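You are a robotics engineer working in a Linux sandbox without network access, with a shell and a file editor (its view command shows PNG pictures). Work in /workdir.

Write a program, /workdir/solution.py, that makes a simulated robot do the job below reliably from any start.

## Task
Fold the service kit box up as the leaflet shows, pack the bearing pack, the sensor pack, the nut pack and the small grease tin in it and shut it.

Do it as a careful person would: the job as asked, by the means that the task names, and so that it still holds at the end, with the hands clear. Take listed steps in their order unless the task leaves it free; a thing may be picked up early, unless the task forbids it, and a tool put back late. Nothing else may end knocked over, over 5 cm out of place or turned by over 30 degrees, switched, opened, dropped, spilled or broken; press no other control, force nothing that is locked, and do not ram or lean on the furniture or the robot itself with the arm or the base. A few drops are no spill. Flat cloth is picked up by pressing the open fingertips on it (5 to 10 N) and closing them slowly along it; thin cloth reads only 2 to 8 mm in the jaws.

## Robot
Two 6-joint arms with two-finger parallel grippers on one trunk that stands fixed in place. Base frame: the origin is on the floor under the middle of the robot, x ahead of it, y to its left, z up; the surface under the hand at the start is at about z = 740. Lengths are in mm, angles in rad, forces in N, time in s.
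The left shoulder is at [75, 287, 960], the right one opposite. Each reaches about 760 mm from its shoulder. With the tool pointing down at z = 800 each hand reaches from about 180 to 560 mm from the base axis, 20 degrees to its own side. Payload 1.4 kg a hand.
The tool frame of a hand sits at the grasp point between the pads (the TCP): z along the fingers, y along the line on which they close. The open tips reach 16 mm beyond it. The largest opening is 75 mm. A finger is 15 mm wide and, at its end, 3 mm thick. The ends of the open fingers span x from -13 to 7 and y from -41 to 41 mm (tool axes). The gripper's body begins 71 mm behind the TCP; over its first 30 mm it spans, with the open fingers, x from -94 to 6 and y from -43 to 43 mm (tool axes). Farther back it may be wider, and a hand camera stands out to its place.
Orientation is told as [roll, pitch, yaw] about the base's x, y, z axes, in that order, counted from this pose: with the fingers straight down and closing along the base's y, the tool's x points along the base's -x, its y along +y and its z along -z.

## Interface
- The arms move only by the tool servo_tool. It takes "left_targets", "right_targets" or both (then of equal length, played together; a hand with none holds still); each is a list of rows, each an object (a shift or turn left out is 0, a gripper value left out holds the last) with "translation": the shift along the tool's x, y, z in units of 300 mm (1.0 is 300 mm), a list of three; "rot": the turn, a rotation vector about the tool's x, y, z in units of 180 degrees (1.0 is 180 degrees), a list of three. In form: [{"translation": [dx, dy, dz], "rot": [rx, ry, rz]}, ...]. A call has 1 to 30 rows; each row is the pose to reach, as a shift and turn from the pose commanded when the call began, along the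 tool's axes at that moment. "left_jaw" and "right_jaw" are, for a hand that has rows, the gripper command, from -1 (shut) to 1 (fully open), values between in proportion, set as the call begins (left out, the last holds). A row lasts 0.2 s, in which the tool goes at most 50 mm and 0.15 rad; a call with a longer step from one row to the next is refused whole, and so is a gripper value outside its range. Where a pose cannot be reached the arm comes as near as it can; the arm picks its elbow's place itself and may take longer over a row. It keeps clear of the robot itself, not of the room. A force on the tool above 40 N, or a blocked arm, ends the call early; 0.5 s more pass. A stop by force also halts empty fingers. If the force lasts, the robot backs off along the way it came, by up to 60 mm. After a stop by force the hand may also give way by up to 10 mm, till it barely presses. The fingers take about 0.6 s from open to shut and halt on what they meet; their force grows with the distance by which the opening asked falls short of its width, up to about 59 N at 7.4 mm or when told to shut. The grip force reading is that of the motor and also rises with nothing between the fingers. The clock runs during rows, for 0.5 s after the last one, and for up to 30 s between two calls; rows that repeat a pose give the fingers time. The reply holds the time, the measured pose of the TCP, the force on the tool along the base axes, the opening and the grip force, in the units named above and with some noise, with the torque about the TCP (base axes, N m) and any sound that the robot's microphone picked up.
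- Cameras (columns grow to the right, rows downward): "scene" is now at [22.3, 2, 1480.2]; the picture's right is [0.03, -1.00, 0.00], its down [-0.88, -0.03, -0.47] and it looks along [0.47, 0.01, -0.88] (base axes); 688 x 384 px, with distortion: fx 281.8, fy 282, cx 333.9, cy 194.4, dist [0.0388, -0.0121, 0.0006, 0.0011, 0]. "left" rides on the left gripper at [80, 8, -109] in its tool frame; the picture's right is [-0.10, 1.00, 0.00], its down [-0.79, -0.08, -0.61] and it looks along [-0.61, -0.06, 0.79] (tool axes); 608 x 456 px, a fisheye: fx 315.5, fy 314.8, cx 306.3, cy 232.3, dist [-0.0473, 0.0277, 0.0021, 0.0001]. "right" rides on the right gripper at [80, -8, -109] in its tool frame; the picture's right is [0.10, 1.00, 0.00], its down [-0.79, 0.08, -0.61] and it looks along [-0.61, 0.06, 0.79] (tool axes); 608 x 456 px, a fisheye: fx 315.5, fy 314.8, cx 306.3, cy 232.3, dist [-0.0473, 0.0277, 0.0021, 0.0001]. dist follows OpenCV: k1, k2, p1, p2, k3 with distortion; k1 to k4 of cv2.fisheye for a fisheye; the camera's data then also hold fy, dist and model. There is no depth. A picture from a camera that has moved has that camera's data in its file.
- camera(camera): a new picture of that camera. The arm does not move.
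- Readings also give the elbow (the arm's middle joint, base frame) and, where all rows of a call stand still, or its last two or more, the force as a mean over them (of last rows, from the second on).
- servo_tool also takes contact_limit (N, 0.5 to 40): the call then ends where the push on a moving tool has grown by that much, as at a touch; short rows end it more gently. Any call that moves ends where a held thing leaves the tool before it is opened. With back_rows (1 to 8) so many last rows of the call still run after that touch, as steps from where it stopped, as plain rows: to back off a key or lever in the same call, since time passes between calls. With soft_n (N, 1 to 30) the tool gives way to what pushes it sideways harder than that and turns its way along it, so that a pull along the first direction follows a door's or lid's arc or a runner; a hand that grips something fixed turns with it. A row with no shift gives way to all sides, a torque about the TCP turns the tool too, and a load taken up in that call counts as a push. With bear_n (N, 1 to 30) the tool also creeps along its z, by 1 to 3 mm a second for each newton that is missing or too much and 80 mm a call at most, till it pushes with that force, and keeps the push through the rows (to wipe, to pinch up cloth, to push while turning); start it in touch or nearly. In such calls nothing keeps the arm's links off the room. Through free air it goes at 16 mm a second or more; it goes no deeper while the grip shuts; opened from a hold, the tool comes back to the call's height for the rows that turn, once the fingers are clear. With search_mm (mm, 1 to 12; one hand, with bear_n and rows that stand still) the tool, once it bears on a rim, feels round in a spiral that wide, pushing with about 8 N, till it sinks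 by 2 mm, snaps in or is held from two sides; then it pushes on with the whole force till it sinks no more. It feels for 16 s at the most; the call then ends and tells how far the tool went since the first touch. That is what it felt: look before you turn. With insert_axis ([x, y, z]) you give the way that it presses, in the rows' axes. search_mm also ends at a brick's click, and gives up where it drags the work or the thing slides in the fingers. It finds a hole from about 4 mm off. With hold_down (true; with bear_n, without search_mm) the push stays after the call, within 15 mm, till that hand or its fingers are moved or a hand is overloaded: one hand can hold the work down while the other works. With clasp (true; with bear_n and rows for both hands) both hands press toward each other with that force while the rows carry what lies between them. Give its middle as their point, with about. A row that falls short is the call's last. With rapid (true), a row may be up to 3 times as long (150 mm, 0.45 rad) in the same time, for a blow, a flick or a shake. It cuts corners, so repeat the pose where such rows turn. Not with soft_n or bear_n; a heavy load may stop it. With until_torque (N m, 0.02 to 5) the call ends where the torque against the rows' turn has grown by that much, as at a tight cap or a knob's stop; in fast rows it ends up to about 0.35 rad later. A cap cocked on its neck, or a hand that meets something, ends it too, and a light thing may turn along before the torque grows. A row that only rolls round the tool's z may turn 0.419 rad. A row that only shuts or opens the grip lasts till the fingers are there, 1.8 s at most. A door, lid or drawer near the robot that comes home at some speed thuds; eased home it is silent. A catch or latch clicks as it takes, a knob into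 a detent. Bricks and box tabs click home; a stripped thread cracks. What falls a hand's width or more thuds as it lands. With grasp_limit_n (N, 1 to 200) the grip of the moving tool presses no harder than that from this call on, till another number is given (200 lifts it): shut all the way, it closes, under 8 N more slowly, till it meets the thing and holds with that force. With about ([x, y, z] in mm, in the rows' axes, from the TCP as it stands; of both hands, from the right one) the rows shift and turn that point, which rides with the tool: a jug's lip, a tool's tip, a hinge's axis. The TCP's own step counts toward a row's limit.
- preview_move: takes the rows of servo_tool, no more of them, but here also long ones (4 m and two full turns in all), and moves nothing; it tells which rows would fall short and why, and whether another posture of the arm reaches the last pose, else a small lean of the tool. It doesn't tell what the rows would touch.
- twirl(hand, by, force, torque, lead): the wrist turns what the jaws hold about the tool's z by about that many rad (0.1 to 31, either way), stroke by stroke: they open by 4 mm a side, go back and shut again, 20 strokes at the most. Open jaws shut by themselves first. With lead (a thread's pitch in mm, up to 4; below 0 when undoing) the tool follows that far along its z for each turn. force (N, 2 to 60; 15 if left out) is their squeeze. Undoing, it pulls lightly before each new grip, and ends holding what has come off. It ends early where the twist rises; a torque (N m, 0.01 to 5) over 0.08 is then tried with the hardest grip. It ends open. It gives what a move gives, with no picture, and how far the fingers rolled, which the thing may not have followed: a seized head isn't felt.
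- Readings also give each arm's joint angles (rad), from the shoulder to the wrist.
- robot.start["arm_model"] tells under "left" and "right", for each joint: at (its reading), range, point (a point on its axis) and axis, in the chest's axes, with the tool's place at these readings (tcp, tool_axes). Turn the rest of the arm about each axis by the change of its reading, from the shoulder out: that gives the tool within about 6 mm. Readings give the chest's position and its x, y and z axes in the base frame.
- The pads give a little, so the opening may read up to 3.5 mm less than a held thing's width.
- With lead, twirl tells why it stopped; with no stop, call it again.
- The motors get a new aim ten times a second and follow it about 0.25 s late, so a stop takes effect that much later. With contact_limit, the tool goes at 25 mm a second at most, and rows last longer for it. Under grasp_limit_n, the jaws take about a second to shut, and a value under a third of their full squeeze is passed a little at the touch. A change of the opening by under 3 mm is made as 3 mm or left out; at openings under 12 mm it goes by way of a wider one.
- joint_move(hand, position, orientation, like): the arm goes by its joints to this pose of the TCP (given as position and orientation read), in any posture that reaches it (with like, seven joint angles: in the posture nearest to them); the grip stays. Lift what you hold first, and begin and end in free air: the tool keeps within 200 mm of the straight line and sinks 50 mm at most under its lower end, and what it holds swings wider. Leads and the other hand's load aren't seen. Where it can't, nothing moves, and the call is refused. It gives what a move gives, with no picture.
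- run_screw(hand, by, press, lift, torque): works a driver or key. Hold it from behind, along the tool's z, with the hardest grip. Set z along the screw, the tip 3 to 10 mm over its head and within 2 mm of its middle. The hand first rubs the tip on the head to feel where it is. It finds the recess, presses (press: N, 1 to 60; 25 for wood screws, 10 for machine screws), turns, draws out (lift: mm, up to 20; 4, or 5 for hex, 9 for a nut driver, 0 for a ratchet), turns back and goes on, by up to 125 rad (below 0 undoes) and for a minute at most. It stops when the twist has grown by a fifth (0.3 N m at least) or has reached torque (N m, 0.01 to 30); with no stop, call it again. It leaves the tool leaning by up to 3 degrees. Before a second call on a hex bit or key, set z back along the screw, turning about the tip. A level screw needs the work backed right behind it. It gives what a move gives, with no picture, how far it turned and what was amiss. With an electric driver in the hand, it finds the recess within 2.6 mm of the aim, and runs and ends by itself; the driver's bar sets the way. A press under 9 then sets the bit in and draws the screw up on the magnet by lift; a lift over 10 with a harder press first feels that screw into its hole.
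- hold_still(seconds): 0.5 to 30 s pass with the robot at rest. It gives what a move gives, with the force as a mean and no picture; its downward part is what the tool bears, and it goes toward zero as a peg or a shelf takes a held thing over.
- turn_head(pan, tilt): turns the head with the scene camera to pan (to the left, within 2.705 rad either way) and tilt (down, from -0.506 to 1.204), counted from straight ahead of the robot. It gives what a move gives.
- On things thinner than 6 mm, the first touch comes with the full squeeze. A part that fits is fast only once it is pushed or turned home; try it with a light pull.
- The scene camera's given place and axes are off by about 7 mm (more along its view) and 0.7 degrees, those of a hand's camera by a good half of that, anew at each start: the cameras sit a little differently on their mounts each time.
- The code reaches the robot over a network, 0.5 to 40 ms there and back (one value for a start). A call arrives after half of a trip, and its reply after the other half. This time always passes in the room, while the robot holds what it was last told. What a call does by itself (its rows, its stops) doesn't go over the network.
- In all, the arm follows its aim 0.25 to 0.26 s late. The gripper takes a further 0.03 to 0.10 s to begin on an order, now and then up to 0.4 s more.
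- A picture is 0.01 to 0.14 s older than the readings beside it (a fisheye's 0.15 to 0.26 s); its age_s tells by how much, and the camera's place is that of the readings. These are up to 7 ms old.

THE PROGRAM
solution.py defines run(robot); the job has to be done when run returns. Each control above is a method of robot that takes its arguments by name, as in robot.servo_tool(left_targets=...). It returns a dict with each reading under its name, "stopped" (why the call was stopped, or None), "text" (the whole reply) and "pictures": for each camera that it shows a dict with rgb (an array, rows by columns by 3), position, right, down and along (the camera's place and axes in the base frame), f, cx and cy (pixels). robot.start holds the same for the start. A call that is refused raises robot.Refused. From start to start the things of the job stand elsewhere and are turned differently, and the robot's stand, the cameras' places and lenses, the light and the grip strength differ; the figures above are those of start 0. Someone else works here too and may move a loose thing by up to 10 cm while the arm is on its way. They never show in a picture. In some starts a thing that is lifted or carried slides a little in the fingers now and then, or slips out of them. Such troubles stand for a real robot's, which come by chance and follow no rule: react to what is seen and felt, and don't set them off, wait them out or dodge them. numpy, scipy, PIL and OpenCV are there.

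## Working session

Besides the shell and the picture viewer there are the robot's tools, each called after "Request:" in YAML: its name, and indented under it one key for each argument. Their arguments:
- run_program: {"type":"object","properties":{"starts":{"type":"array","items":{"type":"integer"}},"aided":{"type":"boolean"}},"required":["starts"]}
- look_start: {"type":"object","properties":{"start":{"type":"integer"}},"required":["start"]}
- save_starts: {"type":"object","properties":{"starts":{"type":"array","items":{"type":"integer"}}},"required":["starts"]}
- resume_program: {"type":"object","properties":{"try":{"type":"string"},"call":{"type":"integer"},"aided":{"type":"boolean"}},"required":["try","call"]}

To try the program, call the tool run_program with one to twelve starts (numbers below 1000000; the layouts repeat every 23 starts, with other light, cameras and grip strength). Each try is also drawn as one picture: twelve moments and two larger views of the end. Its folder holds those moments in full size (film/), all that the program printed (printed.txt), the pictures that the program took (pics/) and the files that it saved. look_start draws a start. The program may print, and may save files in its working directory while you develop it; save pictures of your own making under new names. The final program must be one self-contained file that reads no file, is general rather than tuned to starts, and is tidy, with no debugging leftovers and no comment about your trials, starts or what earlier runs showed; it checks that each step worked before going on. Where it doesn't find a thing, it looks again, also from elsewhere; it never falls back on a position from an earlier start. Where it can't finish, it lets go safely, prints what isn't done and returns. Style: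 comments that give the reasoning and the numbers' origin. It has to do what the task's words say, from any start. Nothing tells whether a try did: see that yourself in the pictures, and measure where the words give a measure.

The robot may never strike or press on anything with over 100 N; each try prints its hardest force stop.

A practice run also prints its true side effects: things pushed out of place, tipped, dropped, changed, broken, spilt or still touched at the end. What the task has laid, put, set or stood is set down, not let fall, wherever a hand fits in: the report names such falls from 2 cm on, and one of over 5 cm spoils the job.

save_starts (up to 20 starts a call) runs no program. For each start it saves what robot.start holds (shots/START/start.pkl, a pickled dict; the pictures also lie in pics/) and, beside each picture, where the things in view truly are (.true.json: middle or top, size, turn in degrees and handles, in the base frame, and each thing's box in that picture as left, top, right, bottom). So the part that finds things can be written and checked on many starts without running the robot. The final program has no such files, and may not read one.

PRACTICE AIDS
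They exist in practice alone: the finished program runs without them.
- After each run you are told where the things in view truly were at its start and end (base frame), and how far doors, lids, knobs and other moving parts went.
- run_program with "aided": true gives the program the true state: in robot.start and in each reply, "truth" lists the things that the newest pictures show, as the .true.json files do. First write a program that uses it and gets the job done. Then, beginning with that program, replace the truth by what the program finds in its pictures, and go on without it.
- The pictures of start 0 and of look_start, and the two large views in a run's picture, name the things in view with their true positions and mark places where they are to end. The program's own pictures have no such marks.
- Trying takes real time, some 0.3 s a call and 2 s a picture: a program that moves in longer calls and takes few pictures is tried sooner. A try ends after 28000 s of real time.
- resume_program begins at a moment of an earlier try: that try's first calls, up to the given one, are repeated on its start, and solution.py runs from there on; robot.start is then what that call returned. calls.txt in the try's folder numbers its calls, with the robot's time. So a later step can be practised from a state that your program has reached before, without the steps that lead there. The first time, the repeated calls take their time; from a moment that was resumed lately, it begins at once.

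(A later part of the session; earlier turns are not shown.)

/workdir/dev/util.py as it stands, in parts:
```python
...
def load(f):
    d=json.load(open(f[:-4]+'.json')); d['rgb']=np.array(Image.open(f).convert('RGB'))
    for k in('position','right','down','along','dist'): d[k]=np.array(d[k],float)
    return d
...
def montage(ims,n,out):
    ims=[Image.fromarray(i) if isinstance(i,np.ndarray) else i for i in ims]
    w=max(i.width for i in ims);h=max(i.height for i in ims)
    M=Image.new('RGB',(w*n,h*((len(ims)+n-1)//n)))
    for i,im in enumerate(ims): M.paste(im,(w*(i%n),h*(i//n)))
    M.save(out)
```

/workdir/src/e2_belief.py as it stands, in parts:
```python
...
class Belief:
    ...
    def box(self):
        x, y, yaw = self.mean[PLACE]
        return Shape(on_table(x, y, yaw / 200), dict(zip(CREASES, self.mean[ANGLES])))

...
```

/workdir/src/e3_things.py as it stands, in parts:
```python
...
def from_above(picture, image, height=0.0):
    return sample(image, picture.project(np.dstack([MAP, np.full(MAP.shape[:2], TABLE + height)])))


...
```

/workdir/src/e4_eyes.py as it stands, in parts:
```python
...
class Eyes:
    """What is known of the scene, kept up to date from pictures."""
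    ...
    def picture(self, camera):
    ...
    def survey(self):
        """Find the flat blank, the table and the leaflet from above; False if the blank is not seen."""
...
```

```bash
cd /workdir; cat src/f_fold.py
```

```text
# ---------------------------------------------------------------- folding

TORQUE = 1.25                      # N mm that a mm of crease resists with while it is being folded
SET = 0.58                         # the share of a fold that stays once it has been held for some seconds

# Where a hand may hold the blank down: panel, cost (the nearer to the floor the better), place in the flat blank.
HOLDING_SPOTS = [(name, cost, (x, y)) for name, cost, y in (("floor", 0, -35), ("floor", 0, 35), ("front", 2, -102), ("back", 2, 102),
                                                            ("inner", 6, -158), ("lid", 6, 170)) for x in (0, -50, 50)]
LID_SPOTS = [("lid", cost, (x, y)) for cost, y in ((0, 190), (3, 160)) for x in (0, -40, 40)]


def crease_length(name):
    panel = PANELS[name]
    p = apply(inverse(panel.crease), np.column_stack([panel.outline, np.zeros(len(panel.outline))]))
    return np.ptp(p[p[:, 0] < 0.5, 1])


def across(elevation, sign, lean=0):
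    """In a crease's frame: fingers that point at the crease from this elevation and close across it."""
    return axes((-cos(elevation), 0, -sin(elevation)), (0, sign, 0)) @ ry(np.radians(lean))


def against(key, way, box, names, opening=0):
    """Shift a key along `way` to where its fingers just touch these panels, coming from that way."""
    balls = place_balls(key.pose, hand_balls("left", opening)[:2 * len(FINGER)])
    shift = 60.0
    for _ in range(12):
        gap = box.gaps(balls + np.append(way * shift, 0))[among(names)].min()
        shift -= gap
        if gap < 0.3 or shift < -10:
            break
    return key.shifted(way * shift)


def flank_slope(R, outward):
    """By how many degrees the flank of the shut fingers that faces against `outward` looks upward."""
    near, far = (turn(frame(R=R), [(x, y, z) for x in (6, back) for y in (-thick, thick)]) for z, thick, back in ((16, 3, -6), (0, 5.3, -18)))
    run = (far @ outward).min() - (near @ outward).min()
    return np.degrees(np.arctan2(run, 16 * -R[2, 2]))


def polar(radius, angle):
    """A vector in a crease's frame."""
    return np.array([radius * cos(angle), 0, radius * sin(angle)])


def stages(start, end, step):
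    return np.linspace(start, end, int(abs(end - start) / step) + 2)


def drawn_out(step, way, box=None):
    """The step that has the fingers drawn back along their length."""
    return Step(step.key.shifted(-way * step.key.pose[:3, 2]), step.opening, box or step.box)


class Folder:
    def __init__(self, arms, eyes, space):
        self.arms, self.eyes, self.space = arms, eyes, space

    def go(self, hand, steps):
        self.space.travel(hand, steps[0].key.pose, steps[0].opening)
        return self.space.perform(hand, steps[1:])

    def back_off(self, hand, way=55):
        """Draw the fingers out along their length."""
        key = self.arms.key[hand]
        self.arms.move(**{hand: [key.pushing((0, 0, 0)), key.shifted(-way * key.pose[:3, 2])]})

    def pinch_plan(self, name, length, along, sign, lean, top):
        box = self.eyes.box
        C, start = box.crease(name, along), box.angles[name]
        corner = -6 * np.sign(lean)
        lead = max(start, 0) + 4.5           # by this the panel is ahead of the line between the fingertips
        span = length * cos(lead)
        weight = 26 if start < 8 else 20
        touching = ["table", PANELS[name].parent] + with_children(name)

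        def step(z, tilt, opening, press=0, inward=0.0, **manner):
            inward *= np.clip((35 - tilt) / 20, 0, 1) * (1 if start < 8 else 0.6)
            key = key_at(C, (-5, 0, z), across(90 + tilt, sign, lean), (corner, -sign * opening / 2, TIP), (-inward * press, 0, -press))
            return Step(key, opening, box.but({name: tilt + lead}), touching, **manner)

        wide = span + 14
        steps = [step(40, -4.5, wide), step(7, -4.5, wide), step(0, -4.5, wide, 1, speed=12), step(0, -4.5, wide, weight, speed=12),
                 step(0, -4.5, wide, weight, 0.31, speed=12), step(0, -4.5, span + 2, weight, 0.31, grip=11)]
        steps += [step(0, tilt, span + 1, weight, 0.31, grip=11, spin=5) for tilt in np.linspace(-4.5, top, 4)[1:]]
        steps[-1].hold = 8
        steps += [Step(steps[-1].key.pushing((0, 0, -press)), 75, steps[-1].box, touching) for press in (10, 0)]
        return steps + [drawn_out(steps[-1], 50, box)]

    def pinch_up(self, name, length, top=38):
        """Lift a panel that lies flat: one fingertip presses beside its crease, the other pinches its edge."""
        reach = crease_length(name) / 2 - 30
        options = [(abs(along) / 30 + abs(lean) + (top - angle) * 1.5, (name, length, along, sign, lean, angle))
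                   for along in (0, -reach, reach) for sign in (1, -1) for lean in (0, -15, 15, -30, 30)
                   for angle in np.arange(top, 19, -5)]
        choices = {hand: self.space.choose(hand, options, self.pinch_plan) for hand in HANDS}
        hand = max(HANDS, key=lambda hand: choices[hand][2] if choices[hand] else -np.inf)
        if choices[hand] is None:
            raise Trouble(f"the {name} cannot be reached")
        print("pinch", hand, [str(a) for a in choices[hand][1]])  # DEV
        self.make_room(hand, choices[hand][0])
        self.go(hand, choices[hand][0])

    def make_room(self, hand, steps):
        if ball_gap(self.space.swept(hand, steps[::2] + steps[-1:]), self.space.body(OTHER[hand])) < 40:
            self.space.park(OTHER[hand])

    def lift(self, name, length, least=13):
        for _ in range(5):
            if sum(self.eyes.box.angles[other] for other in ([name] if name != "top" else [name, "inner"])) >= least:
                return
            self.pinch_up(name, length)
            self.eyes.look()
        raise Trouble(f"the {name} does not come up")

    def hold_plan(self, spot, R, boxes):
        """Shut fingertips pressing on a panel that lies on the table."""
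        key = key_at(self.eyes.box.base, (*spot, CARD + 1), self.eyes.box.base[:3, :3].T @ R, force=(0, 0, -20))
        flat = [name for name in PANELS if boxes[0].lies_flat(name)]
        return [Step(key.shifted(-65 * R[:, 2]), 0, boxes[0])] + [Step(key, 0, box, flat + ["table"]) for box in boxes]

    def with_holder(self, options, plan, until=None, spots=HOLDING_SPOTS):
        """Choose a hand and its steps, and how the other one holds a panel down meanwhile; start holding."""
        options = {hand: list(options) for hand in HANDS}
        choices = {hand: self.space.choose(hand, options[hand], plan) for hand in HANDS}
        for _ in range(8):
            hand = max(HANDS, key=lambda hand: choices[hand][2] if choices[hand] else -np.inf)
            if choices[hand] is None:
                break
            other, (steps, arguments, _) = OTHER[hand], choices[hand]
            held = steps[:until]
            boxes = [step.box for step in held[::max(len(held) // 3, 1)] + held[-1:]]
            holds = [(cost + extra, (spot, R, boxes)) for name, extra, spot in spots
                     if all(box.lies_flat(name) for box in boxes)
                     for cost, R in leanings(np.eye(4), (0.5, SIGN[other], 0), 30)]
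            holding = self.space.choose(other, holds, self.hold_plan, self.space.swept(hand, held[::2] + held[-1:]))
            if holding is not None:
                print("holder", other, holding[1][0], holding[1][1][:, 2].round(2), f"{holding[2]:.0f} worker", [a if np.isscalar(a) else a[:, 2].round(1).tolist() for a in arguments], f"{choices[hand][2]:.0f}")  # DEV
                self.make_room(other, holding[0][:2])
                self.space.travel(other, holding[0][0].key.pose, 0)
                key = holding[0][1].key
                self.arms.move(60, **{other: [key.shifted(6 * UP), key.shifted(2 * UP), key.shifted(-2 * UP), key]})
                return hand, steps
            options[hand] = [option for option in options[hand] if option[1] is not arguments]
            choices[hand] = self.space.choose(hand, options[hand], plan)
        raise Trouble("the two hands find no room to work together")

    def two_handed(self, options, plan, spots=HOLDING_SPOTS):
        hand, steps = self.with_holder(options, plan, None, spots)
        self.go(hand, steps)
        self.back_off(OTHER[hand])

    def push(self, box, name, along, R, effort=1.0, finger=0.0):
        """Shut fingers that push a panel round a level crease: by its edge while it is low, later on its face."""
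        C, family = box.crease(name, along), [name] if name.startswith("side") else with_children(name)
        corners = apply(inverse(C), np.vstack([box.corners(other) for other in family if other == name or box.angles[other] < 50])) * (1, 0, 1)
        edge = turn(C, corners[np.linalg.norm(corners, axis=1).argmax()])
        span, out = np.linalg.norm(edge), unit(edge)
        normal, level = np.cross(C[:3, 1], out), np.cross(C[:3, 1], UP)
        rise = np.degrees(np.arctan2(out[2], out @ level)) % 360
        face = np.clip((rise - 60) / 30, 0, 1)
        radius = span - face * np.clip(0.3 * span, 17, 45)
        tip = C[:3, 3] + radius * out + (1 - face) * 17 * R[:, 2]
        tip[2] = max(tip[2], TABLE + 4)
        key = against(key_at(np.eye(4), tip, R, (0, finger, TIP)), level if rise < 90 else normal, box, family, 2 * abs(finger))
        # Friction lifts the edge only while the fingers also push toward the crease.
        slant = np.clip(rise + flank_slope(R, level) + 15, 28, 90)
        lift = TORQUE * crease_length(name) / radius
        force = -effort * lift * normal - (1 - face) * max(lift * cos(slant) / sin(slant), 6 * cos(rise)) * out
        return Step(key.pushing(force), 2 * abs(finger), box, with_children(name) + ["table"], speed=25 if span < 120 else 45,
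                    steer=-normal if effort else None)

    def push_plan(self, name, top, along, R, finger=0.0):
        box = self.eyes.box
        start = box.angles[name]
        steps = [self.push(box.but({name: angle}), name, along, R, float(angle > start), finger) for angle in stages(start, top, 15)]
        beside = Step(steps[0].key.shifted(17 * box.crease(name)[:3, 0]), steps[0].opening, box, ["table"])
        touch = Step(steps[0].key.pushing((0, 0, 0)), steps[0].opening, box, steps[0].touching, speed=25)
        return [drawn_out(beside, 50), beside, touch] + steps

    def sweep_plan(self, name, top, along, R):
        steps = self.push_plan(name, top, along, R)
        steps[-1].hold = 10
        # The way back ends where the panel no longer follows.
        steps += [Step(step.key.pushing((0, 0, 0)), 0, step.box, step.touching) for step in steps[-2:2:-1]
                  if step.box.angles[name] > SET * top - 15]
        return steps + [drawn_out(steps[-1], 55)]

    def push_options(self, name, top):
        reach = crease_length(name) / 2 - 25
        outward = self.eyes.box.crease(name)[:3, 0]
        return [(cost + abs(along) / 30 + max(-flank_slope(R, outward), 0), (name, top, along, R))
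                for along in (0, -reach, reach) for cost, R in leanings(np.eye(4), -outward, 15)]

    def sweep(self, name, top):
        self.two_handed(self.push_options(name, top), self.sweep_plan, LID_SPOTS if PANELS[name].parent == "lid" else HOLDING_SPOTS)

    def twist_plan(self, name, top, radius, depth, sign, lean, carrier, upright):
        """Fingers that reach down along a steep crease, hold the panel by its faces and turn it."""
        box = self.eyes.box
        start, held = box.angles[name], box.but({carrier: upright})
        down = -np.sign(box.crease(name)[2, 1])

        def step(shape, angle, opening, **manner):
            fold = frame(R=ry(-np.radians(angle)))
            R = (held.crease(name) @ fold)[:3, :3] @ axes((0, down, 0), (sign, 0, 0)) @ ry(np.radians(lean))
            key = key_at(np.eye(4), apply(shape.crease(name) @ fold, (radius, down * depth, 0)), R)
            return Step(key, opening, shape.but({name: angle}), [name, "flap"], **manner)

        wide = 30 + abs(upright - box.angles[carrier]) / 2
        steps = [step(box, start, wide), step(held, start, wide)] + [step(held, angle, 3, grip=40) for angle in stages(start, top, 25)]
        steps[-1].hold = 12
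        rest = min(SET * top, 90)
        steps += [step(held, rest, 3, grip=40), step(box, rest, 3, grip=40), step(box, rest, 24)]
        return [drawn_out(steps[0], 45)] + steps + [drawn_out(steps[-1], 45)]

    def twist(self, name, top, depth, carrier, uprights):
        length = PANELS[name].length
        options = [(abs(lean) / 2 + 2 * less + i, (name, top - less, length - 9 - (7 if sign < 0 else 0), depth, sign, lean, carrier, upright))
                   for sign in (1, -1) for lean in (0, -12, 12, -24, 24) for less in (0, 8, 16) for i, upright in enumerate(uprights)]
        self.two_handed(options, self.twist_plan)

    def roll_plan(self, along, sign):
        """Open fingers astride the front wall: the leading one rolls the inner wall over, the other backs the front."""
        box = self.eyes.box
        start, top, inner = (box.angles[name] for name in ("front", "top", "inner"))
        C, family = box.crease("front", sign * along), with_children("front")
        touching, wide = family + ["front ear+", "front ear-"], 52

        def on_wall(front, top, over):
            """The spot on the inner wall that the leading fingertip keeps to."""
            return (polar(PANELS["front"].length, front) + polar(PANELS["top"].length, front + top) + polar(34, front + over) +
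                    polar(CARD / 2, front + over - 90))

        def step(front, top, over, force, tilt=36, opening=wide):
            key = key_at(C, on_wall(front, top, over), across(90 - tilt, sign), (0, -sign * opening / 2, TIP), force)
            return Step(key, opening, box.but({"front": front, "top": top, "inner": over - top}), touching, speed=25)

        steps = []
        for angle in np.linspace(start, 90, 3):
            steps.append(step(angle, top, top + inner, polar(2.2 * (angle - start) / (90 - start + 1), angle + 90)))
            steps[-1].key = against(steps[-1].key, C[:3, 0], steps[-1].box, family, wide).pushing(steps[-1].key.force)
        steps = [Step(steps[0].key.shifted(turn(C, shift)), wide, box) for shift in ((30, 0, 40), (10, 0, 0))] + steps
        steps += [step(90, 12, over, polar(3.5, 180 + over)) for over in np.linspace(top + inner, 90, 4)[1:]]
        backing = np.array([CARD / 2, 0, 22])
        for top, over, press, squeeze in ((12, 100, 12, 0), (15, 120, 16, 4), (25, 140, 14, 7), (45, 160, 12, 8), (60, 180, 12, 9)):
            line = on_wall(90, top, over) - backing
            tilt = np.clip(np.degrees(np.arctan2(line[2], -line[0])) - (over - 100) / 10, -5, 36)
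            steps.append(step(90, top, over, (0, 0, -press), tilt, np.linalg.norm(line)))
            steps[-1].opening -= squeeze
        done = steps[-1].box.but({"top": 90, "inner": 90, "side+": 90, "side-": 90})

        def seat(lean, height, press, opening=10, grip=8):
            key = key_at(C, (-3.4, 0, height), across(90, sign, lean), (-6, 0, TIP))
            return Step(Key(key.pose, (0, 0, -press), (-85, 0, -71)), opening, done, touching + ["body", "side+", "side-"], speed=20, grip=grip)

        steps += [seat(0, 19, 0), seat(12, 9, 5), seat(24, 9, 10), seat(26, 9, 20), seat(20, 9, 0), seat(20, 9, 0, 26, None)]
        return steps + [seat(0, 75, 0, 26, None)]

    def roll(self):
        options = [(abs(along - 40) / 2, (along, sign)) for along in (40, 30, 50) for sign in (1, -1)]
        hand, steps = self.with_holder(options, self.roll_plan)
        clicks = self.arms.clicks
        self.space.travel(hand, steps[0].key.pose, steps[0].opening)
        self.arms.move(grip=200, **{hand: steps[1].key})
        if self.space.perform(hand, steps[2:-3]):
            for press in (25, 29, 33, 37, 41):
                if self.arms.clicks >= clicks + 2 or not self.arms.move(rest=4, **{hand: steps[-4].key.pushing((0, 0, -press))}):
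                    break
                self.eyes.note(f"seat {press}", hand)  # DEV
        self.space.perform(hand, steps[-3:])
        self.back_off(OTHER[hand])

    def flap_plan(self, top, low, along, sign, lean):
        """Fingers that hold the flap by its faces and turn it; the lid leans back as far as the wrist needs."""
        box = self.eyes.box
        back, start = box.angles["back"], box.angles["flap"]

        def step(share, angle, opening, **manner):
            shape = box.but({"back": back + share * min(low - back, 0), "flap": angle})
            key = key_at(shape.crease("flap", along) @ frame(R=ry(-np.radians(angle))), (14, 0, 0), across(0, sign, lean))
            return Step(key, opening, shape, ["flap", "lid"], **manner)

        steps = [step(0, start, 30)] + [step(share, start + share * (top - start), 3, grip=45) for share in np.linspace(0, 1, 6)]
        steps[-1].hold = 12
        steps += [step(0.6, SET * top, 3, grip=45), step(0.6, SET * top, 26)]
        return [drawn_out(steps[0], 50)] + steps + [drawn_out(steps[-1], 50)]

    def fold_flap(self):
        options = [((118 - top) * 2 + (50 - low) / 4 + abs(lean) / 3 + abs(along - 30) / 10, (top, low, along * sign, sign, lean))
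                   for top in (118, 110) for low in (45, 30, 15, 2) for along in (30, 0, 50) for sign in (1, -1) for lean in (0, -15, 15, -30)]
        self.two_handed(options, self.flap_plan)

    def hoist_plan(self, top, along, sign, lean):
        """Fingers that take the standing flap by its faces and lift the lid by it."""
        box = self.eyes.box

        def step(back, bend, opening, **manner):
            shape = box.but({"back": back, "lid": box.angles["lid"] + bend})
            fold = frame(R=ry(-np.radians(box.angles["flap"])))
            key = key_at(shape.crease("flap", along) @ fold, (18, 0, 0), across(-bend, sign, lean))
            return Step(key, opening, shape, ["flap"], **manner)

        start = box.angles["back"]
        steps = [step(start, 0, 30)] + [step(back, min(back - start, 10), 3, grip=30) for back in stages(start, top, 12)]
        steps[-1].hold = 8
        steps += [step(SET * top, 0, 3, grip=30), step(SET * top, 0, 30)]
        return [drawn_out(steps[0], 45)] + steps + [drawn_out(steps[-1], 45)]

    def hoist(self):
        options = [(abs(along) / 10 + abs(lean) / 3 + (36 - top), (top, along, sign, lean))
                   for top in (36, 28) for along in (0, -30, 30) for sign in (1, -1) for lean in (0, -15, 15, -30, 30)]
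        self.two_handed(options, self.hoist_plan)

    def corner_plan(self, along, sign, lean, elevation, boxes):
        """Slightly open fingers astride the front wall's upper edge: one presses on its top, one backs its face."""
        box, half = self.eyes.box, 5
        C, touching = box.crease("front", along), with_children("front")
        key = key_at(C, (2 - 2 * half * sin(elevation), 0, 53), across(elevation, sign, lean), (-6 * np.sign(lean), -sign * half, TIP))
        beside, above = (Step(key.shifted(turn(C, shift)), 2 * half, box, touching, speed=25) for shift in ((10, 0, 4), (0, 0, 3)))
        steps = [Step(key.pushing((0, 0, -12)), 2 * half, later, touching, speed=25) for later in boxes]
        return [drawn_out(beside, 45), beside, above] + steps + [Step(key, 2 * half, boxes[-1], touching), drawn_out(steps[-1], 45)]

    def lid_plan(self, sign, lean):
        """Open fingers: the leading one pushes the lid over, and the other comes to stand behind the back wall."""
        box, half = self.eyes.box.but({"back": 90}), 35
        C = box.crease("back")

        def tilted(tilt):
            return C[:3, :3] @ across(90 - tilt, sign, lean)

        def step(angle, tilt=None, press=0.0):
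            shape = box.but({"lid": angle, "flap": box.angles["flap"] if angle < 66 else 100})
            lid = shape.crease("lid") @ frame(R=ry(-np.radians(angle)))
            point, radius = (-6 * np.sign(lean), -sign * half, TIP), 55
            if tilt is None:
                # The rear fingertip stays 2 mm behind the wall and 18 mm under the hinge.
                rear = apply(inverse(lid), apply(shape.crease("lid"), (-18, 0, -CARD / 2 - 2)))
                radius = rear[0] + np.sqrt(4 * half ** 2 - (rear[2] + CARD / 2) ** 2)
                tilt = 90 - angle + np.degrees(np.arcsin((rear[2] + CARD / 2) / (2 * half)))
            key = key_at(np.eye(4), apply(lid, (radius, 0, -CARD / 2)), tilted(tilt), point, press * lid[:3, 2])
            return Step(key, 2 * half, shape, ["lid", "back"], speed=35, exact=not press)

        steps = self.push_plan("back", 90, 0, tilted(32), -sign * half)
        steps += [self.push(box.but({"lid": max(box.angles["lid"], 15)}), "lid", 0, tilted(32), 1.0, -sign * half)]
        steps += [step(30, 32), step(45, 36), step(58), step(65), step(69), step(73), step(77), step(83), step(90), step(90, press=8), step(90)]
        return steps + [drawn_out(steps[-1], 100)]

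    def tuck_plan(self, along, sign, lean):
        """Shut fingertips on the flap's face draw the lid down, and bend the flap in before it meets the front wall."""
        box = self.eyes.box
        back, start = box.angles["back"], box.angles["flap"]
        high = 180 - back - box.angles["lid"]

        def step(slope, angle, dip, radius=30):
            shape = box.but({"back": 89, "lid": 91 - slope, "flap": angle}) if angle > start else box
            F = shape.crease("flap", along) @ frame(R=ry(-np.radians(angle)))
            R = box.crease("front")[:3, :3] @ across(dip, sign, lean)
            key = against(key_at(np.eye(4), apply(F, (radius, 0, 0)), R), -F[:3, 2], shape, ["flap"])
            return Step(key, 0, shape, ["flap", "lid"] + with_children("front"), speed=20, exact=True)

        steps = [step(high, start, 42), step(high, 85, 38), step(high, 104, 34), step(21, 104, 34), step(17, 104, 34), step(13, 102, 34, 27)]
        away = Step(steps[-1].key.shifted(turn(box.base, (0, -22, 6))), 0, steps[-1].box, ["flap"])
        return [drawn_out(steps[0], 50), drawn_out(steps[0], 10)] + steps + [away, drawn_out(away, 50)]

    def shut(self):
        space, hand = self.space, "left"
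        other = OTHER[hand]
        options = [(abs(lean) / 3, (sign, lean)) for sign in (1, -1) for lean in (0, -12, 12, -24, 24)]
        steps, arguments, merit = space.choose(hand, options, self.lid_plan)
        early, late = steps[:-9], steps[-9:]
        options = [(abs(lean) / 2 + abs(along) / 10 + abs(elevation - 42), (along, sign, lean, elevation, [step.box for step in early[-2:]]))
                   for along in (0, -30, 30) for sign in (1, -1) for lean in (0, -15, 15) for elevation in (42, 35)]
        holding, a, m = space.choose(other, options, self.corner_plan, space.swept(hand, early[-3:]))
        self.go(other, holding[:-2])
        self.go(hand, early)
        space.perform(other, holding[-2:])
        space.perform(hand, late[:1])
        self.eyes.look()
        if self.eyes.box.angles["lid"] < 30: self.eyes.box = late[0].box  # DEV
        options = [(abs(lean) / 2 + abs(along) / 10, (along, sign, lean)) for along in (0, -20, 20) for sign in (1, -1) for lean in (0, -15, 15)]
        tuck, b, n = space.choose(other, options, self.tuck_plan, space.swept(hand, late[:4]))
        print(arguments, merit, a[:4], m, b, n)  # DEV
        self.go(other, tuck[:5])
        for lid, finger in zip(late[1:4], tuck[5:8]):
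            self.arms.move(20, **{hand: lid.key, other: finger.key})
            self.arms.settle(hand)
            self.arms.settle(other)
            self.eyes.note("in", other)  # DEV
        space.perform(hand, late[4:5])
        space.perform(other, tuck[-2:])
        self.eyes.look()
        if self.eyes.box.angles["flap"] < 75: return  # DEV
        space.perform(hand, late[5:7])
        self.eyes.note("home", hand)  # DEV
        space.perform(hand, late[7:])
```

```bash
cd /workdir; cat dev/map.py; cat dev/util.py; cat dev/v4.py; cat map410.txt | head -70; ls runs | tail -15; ls runs/062_start2 runs/062_start2/pics | head -40
```

```text
"""Plan-only feasibility of each folding step over box poses."""
import sys,time,json,numpy as np,io,contextlib
src=''.join(open('/workdir/src/'+n).read() for n in('a_geom.py','b_box.py','c_arms.py','d_space.py','f_fold.py'))
VERBOSE=[];exec(src)
ERR=np.array([0,0,0,0,0,0,0,.13,.1,1.25,1.1,0,0,0,0,0,0,0.,0,0,0,0,0,0])
class E:
    def errors(s,h): return ERR
    def other_gaps(s,b): return np.full(len(b),999.)
    def look(s): 
        if s.after: s.box=s.box.but(s.after)
    def note(s,*a): pass
class A:
    clicks=99
    def joints_for(s,h,p): return motor_angles(h,p,ERR)
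    def move(s,*a,**k): return True
    def settle(s,*a): pass
class S(Space):
    def travel(s,*a): pass
    def perform(s,*a): return True
    def choose(s,hand,options,plan,other=None):
        r=Space.choose(s,hand,options,plan,other)
        if r: s.log.append((plan.__name__,hand,r[2]))
        return r
class F(Folder):
    def make_room(s,*a): pass
    def back_off(s,*a): pass
ears={}
OPS=[('ps-',lambda f:f.pinch_up('side-',51.4),{}),('ps+',lambda f:f.pinch_up('side+',51.4),{'side-':20}),
('ss-',lambda f:f.sweep('side-',130),{'side+':20}),('ss+',lambda f:f.sweep('side+',130),{'side-':80}),
('b-',lambda f:f.twist('back ear-',150,4,'side-',(90,80,100)),{'side+':80}),('b+',lambda f:f.twist('back ear+',150,4,'side+',(90,80,100)),{'back ear-':85}),
('f-',lambda f:f.twist('front ear-',150,4,'side-',(90,80,100)),{'back ear+':85}),('f+',lambda f:f.twist('front ear+',150,4,'side+',(90,80,100)),{'front ear-':85}),
('pt',lambda f:f.pinch_up('top',55.2),{'front ear+':85}),('sf',lambda f:f.sweep('front',90),{'inner':23,'top':3}),
('roll',lambda f:f.roll(),{'front':42,'inner':27}),
('pw-',lambda f:f.pinch_up('wing-',43),{'front':90,'top':80,'inner':100,'side-':90,'side+':90,'front ear-':90,'front ear+':90}),('pw+',lambda f:f.pinch_up('wing+',43),{'wing-':20}),
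('sw-',lambda f:f.sweep('wing-',152),{'wing+':20}),('sw+',lambda f:f.sweep('wing+',152),{'wing-':95}),
('pf',lambda f:f.pinch_up('flap',43),{'wing+':95}),('sb',lambda f:f.sweep('back',90),{'flap':21}),('ff',lambda f:f.fold_flap(),{'back':33,'lid':13}),
('shut',lambda f:f.shut(),{'back':24,'lid':12,'flap':67})]
def test(p,only=None):
    e=E();a=A();s=S(a,e);f=F(a,e,s);ang=dict.fromkeys(CREASES,0.);o=[];t=time.time()
    for n,op,st in OPS:
        ang.update(st)
        if only and n not in only: continue
        e.box=Shape(on_table(p[0],p[1],np.radians(p[2])),ang);s.log=[];e.after={'back':90,'lid':58} if n=='shut' else None
        try:
            with contextlib.redirect_stdout(io.StringIO()): op(f)
            if n[0]=='p': m=max(s.log,key=lambda l:l[2]);o.append(f'{m[1][0]}{m[2]:.0f}')
            elif n=='shut': o.append('/'.join(f'{l[2]:.0f}' for l in s.log))
            else:
                h=s.log[-1];w=[l for l in s.log if l[1]!=h[1] and l[0]!='hold_plan'][-1];o.append(f'{w[1][0]}{w[2]:.0f}/{h[2]:.0f}')
        except (Trouble,TypeError) as x: o.append('--' if 'room' not in str(x) else '~~')
    return f'{str(p):16}'+''.join(f'{x:>8}' for x in o)+f' {time.time()-t:.0f}s'
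if __name__=='__main__':
    from multiprocessing import Pool
    from functools import partial
    P=eval(sys.argv[1]);only=sys.argv[2].split(',') if len(sys.argv)>2 else None
    print(' '*16+''.join(f'{o[0]:>8}' for o in OPS if not only or o[0] in only))
    with Pool(2) as pool:
        for r in pool.imap(partial(test,only=only),P): print(r,flush=True)
import json,glob,numpy as np,cv2,pickle
from PIL import Image
from scipy.spatial.transform import Rotation as Rot
np.set_printoptions(precision=2,suppress=True,linewidth=170)
def load(f):
    d=json.load(open(f[:-4]+'.json')); d['rgb']=np.array(Image.open(f).convert('RGB'))
    for k in('position','right','down','along','dist'): d[k]=np.array(d[k],float)
    return d
def pose(p):
    R=np.stack([p['right'],p['down'],p['along']],1); U,_,V=np.linalg.svd(R)
    T=np.eye(4);T[:3,:3]=U@V;T[:3,3]=p['position'];return T
def proj(p,T,X):
    c=(X-T[:3,3])@T[:3,:3]; d=p['dist']
    if p['model']=='fisheye':
        r=np.hypot(c[...,0],c[...,1])+1e-9; th=np.arctan2(r,c[...,2]); t2=th*th
        k=th*(1+t2*(d[0]+t2*(d[1]+t2*(d[2]+t2*d[3]))))/r
        return np.stack([p['cx']+p['f']*k*c[...,0],p['cy']+p['fy']*k*c[...,1]],-1)
    x=c[...,0]/c[...,2];y=c[...,1]/c[...,2];r2=x*x+y*y;k=1+r2*(d[0]+r2*(d[1]+r2*d[4]))
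    return np.stack([p['cx']+p['f']*(x*k+2*d[2]*x*y+d[3]*(r2+2*x*x)),p['cy']+p['fy']*(y*k+d[2]*(r2+2*y*y)+2*d[3]*x*y)],-1)
def boxT(x,y,a,z=740):
    T=np.eye(4);T[:3,:3]=Rot.from_euler('z',a).as_matrix();T[:3,3]=x,y,z;return T
def topview(p,T,B,z=3,s=2,xr=(-170,170),yr=(-220,350)):
    xs=np.arange(xr[1],xr[0],-1/s);ys=np.arange(yr[1],yr[0],-1/s)
    X,Y=np.meshgrid(xs,ys,indexing='ij');P=np.stack([X,Y,0*X+z],-1)@B[:3,:3].T+B[:3,3]
    uv=proj(p,T,P).astype(np.float32)
    return cv2.remap(p['rgb'],uv[...,0],uv[...,1],cv2.INTER_CUBIC)
def montage(ims,n,out):
    ims=[Image.fromarray(i) if isinstance(i,np.ndarray) else i for i in ims]
    w=max(i.width for i in ims);h=max(i.height for i in ims)
    M=Image.new('RGB',(w*n,h*((len(ims)+n-1)//n)))
    for i,im in enumerate(ims): M.paste(im,(w*(i%n),h*(i//n)))
    M.save(out)
from util import *
import time,sys
exec(''.join(open('/workdir/src/'+n).read() for n in('a_geom.py','b_box.py','c_arms.py','e1_picture.py','e2_belief.py','e3_things.py','e4_eyes.py')))
tp=json.load(open('../truth_pose.json'))
class R:
    def __init__(s,n): s.start=pickle.load(open(f'../shots/{n}/start.pkl','rb'))
    def camera(s,camera): return s.start
ims=[]
for s in range(26):
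    r=R(s);t=time.time();e=Eyes(r);ok=e.survey();x,y,a=tp[s%23];o=f'{s:2d} {ok} {(e.belief.mean[PLACE]-(x,y,a%(2*np.pi)*200)).round()}'
    T={}
    for c in('scene','left','right'):
        tt=json.load(open(f'../shots/{s}/pics/000_{c}.true.json'));T.update({o['name']:o for o in (tt['things'] if isinstance(tt,dict) else tt)})
    for c in('scene','left','right'):
        if c!='scene': p=e.glance(c)
        seen=e.find_items(p) if c!='scene' else [n for n in ITEMS if e.items[n].pose is not None];o+=' |'
        for n in ITEMS:
            if n not in seen: o+='    -     ';continue
            P=e.items[n].pose;o+=f" {np.linalg.norm(P[:2,3]-T[n]['centre'][:2]):4.0f},{0 if 'tin' in n else (np.degrees(np.arctan2(P[1,0],P[0,0]))-T[n]['yaw']+90)%180-90:3.0f} " if n in T else ' ?'
    print(o,f'{time.time()-t:.1f}s')
    p=e.picture('scene');im=np.clip(from_above(p,p.rgb),0,255).astype(np.uint8);im[abs(e.from_edge)<5]=255,255,0;im[abs(e.to_leaflet)<3]=255,0,0;ims.append(im[::-1,::-1])
montage(ims[:24],4,'../pics/m.png')
059_start1
060_start1
061_start1
062_start10
062_start12
062_start13
062_start15
062_start16
062_start17
062_start18
062_start2
062_start20
062_start22
062_start3
062_start7
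runs/062_start2:
calls.txt
film
film.png
log.pkl
pics
printed.txt
solution.py
start.pkl

runs/062_start2/pics:
000_left.json
000_left.png
000_right.json
000_right.png
000_scene.json
000_scene.png
005_scene.json
005_scene.png
007_left.json
007_left.png
010_left.json
010_left.png
014_right.json
014_right.png
016_right.json
016_right.png
019_scene.json
019_scene.pngcat: map410.txt: No such file or directory
```

View /workdir/start0/pics/000_scene.png

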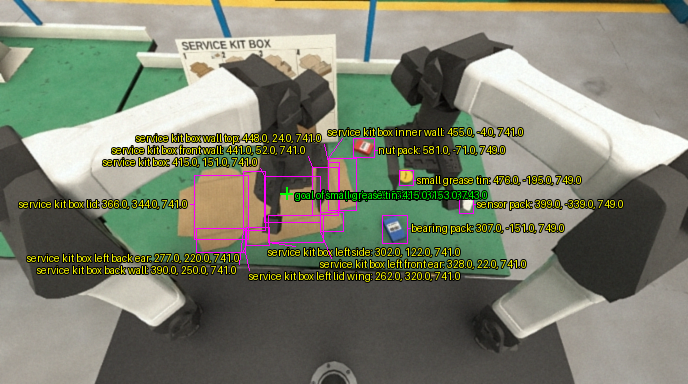

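```bash
cd /workdir/dev; ls; cat map410.txt 2>/dev/null | head -50; cat > rep.py <<'EOF'
"""Replays logged pictures."""
from util import *
import time,sys,re
def source(names=None):
    import os
    return ''.join(open('/workdir/src/'+n).read() for n in sorted(os.listdir('/workdir/src')) if n.endswith('.py') and n[0].islower())
VERBOSE=[]
exec(source())
def entries(run):
    out=[]
    with open(f'/workdir/runs/{run}/log.pkl','rb') as f:
        while True:
            try: e=list(pickle.load(f))
            except EOFError: return out
            e[1]['rgb']=cv2.imdecode(e[1]['rgb'],1);out.append(e)
class R:
    def __init__(s,run): s.start=pickle.load(open(f'/workdir/runs/{run}/start.pkl','rb'));s.log=entries(run);s.i=0
    def camera(s,camera):
        e=s.log[s.i];assert e[0]==camera;return {'pictures':{camera:e[1]}}
def at(e,r,i,state=True):
    """Put the eyes in the state before picture i."""
    r.i=i;L=r.log[i];e.arms.reply=L[2]
    if state:
        e.belief.mean,e.belief.cover,e.belief.mount,e.doubts,e.joints=pickle.loads(L[5])[:5];e.box=e.belief.box()
    return L
EOF
cat > v5.py <<'EOF'
from rep import *
ims=[]
for s in (2,3,7,10,12,13,15,16,17,18,20,22):
    r=R(f'062_start{s}');e=Eyes(r);at(e,r,0,False);e.survey()
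    p=e.picture('scene');im=np.clip(from_above(p,p.rgb),0,255).astype(np.uint8);im[abs(e.from_edge)<3]=255,255,0;im[abs(e.to_leaflet)<3]=255,0,0
    for x in range(200,1000,100): im[int((x-100)/4),::3]=255
    for y in range(-600,900,100): im[::3,int((y+700)/4)]=255 if y else (255,0,255)
    im=np.ascontiguousarray(im[::-1,::-1]);cv2.putText(im,str(s),(5,20),0,.7,(255,255,255),2);ims.append(im)
montage(ims,3,'../pics/m.png')
EOF
export OMP_NUM_THREADS=1 OPENBLAS_NUM_THREADS=1; time python3 v5.py
```

```text
body.py
cal1.pkl
cal_s1.py
col.py
dry.py
exp.py
exp_cal.py
exp_shut.py
fit0.py
fit1.py
fit2.py
fit3.py
kfit.py
kin.py
lay.py
m2.py
map.py
map410.txt
map460.txt
mk.sh
off.py
probe.py
rig.py
stub.py
t.py
t2.py
t3.py
t4.py
tips.py
util.py
v0.py
v1.py
v2.py
v3.py
v4.py
                     ps-     ps+     ss-     ss+      b-      b+      f-      f+      pt      sf    roll     pw-     pw+     sw-     sw+      pf      sb      ff    shut
(410, 0, -20)        r30     r24  r23/30  r25/44  l32/42  l22/38  l32/27  r12/42    l-42  r39/42      ~~     l11      --  l34/15      ~~     l35  l33/29  l33/2731/39/33 109s
(410, 60, -20)       r28     r-1  l29/44  r20/44  l32/42  l22/38  l32/26   r6/42     l11  r39/42      ~~     l14      --   l30/9      ~~     l34  l33/29  l33/2531/39/33 108s
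real	0m22.066s
user	0m13.241s
sys	0m0.360s
```

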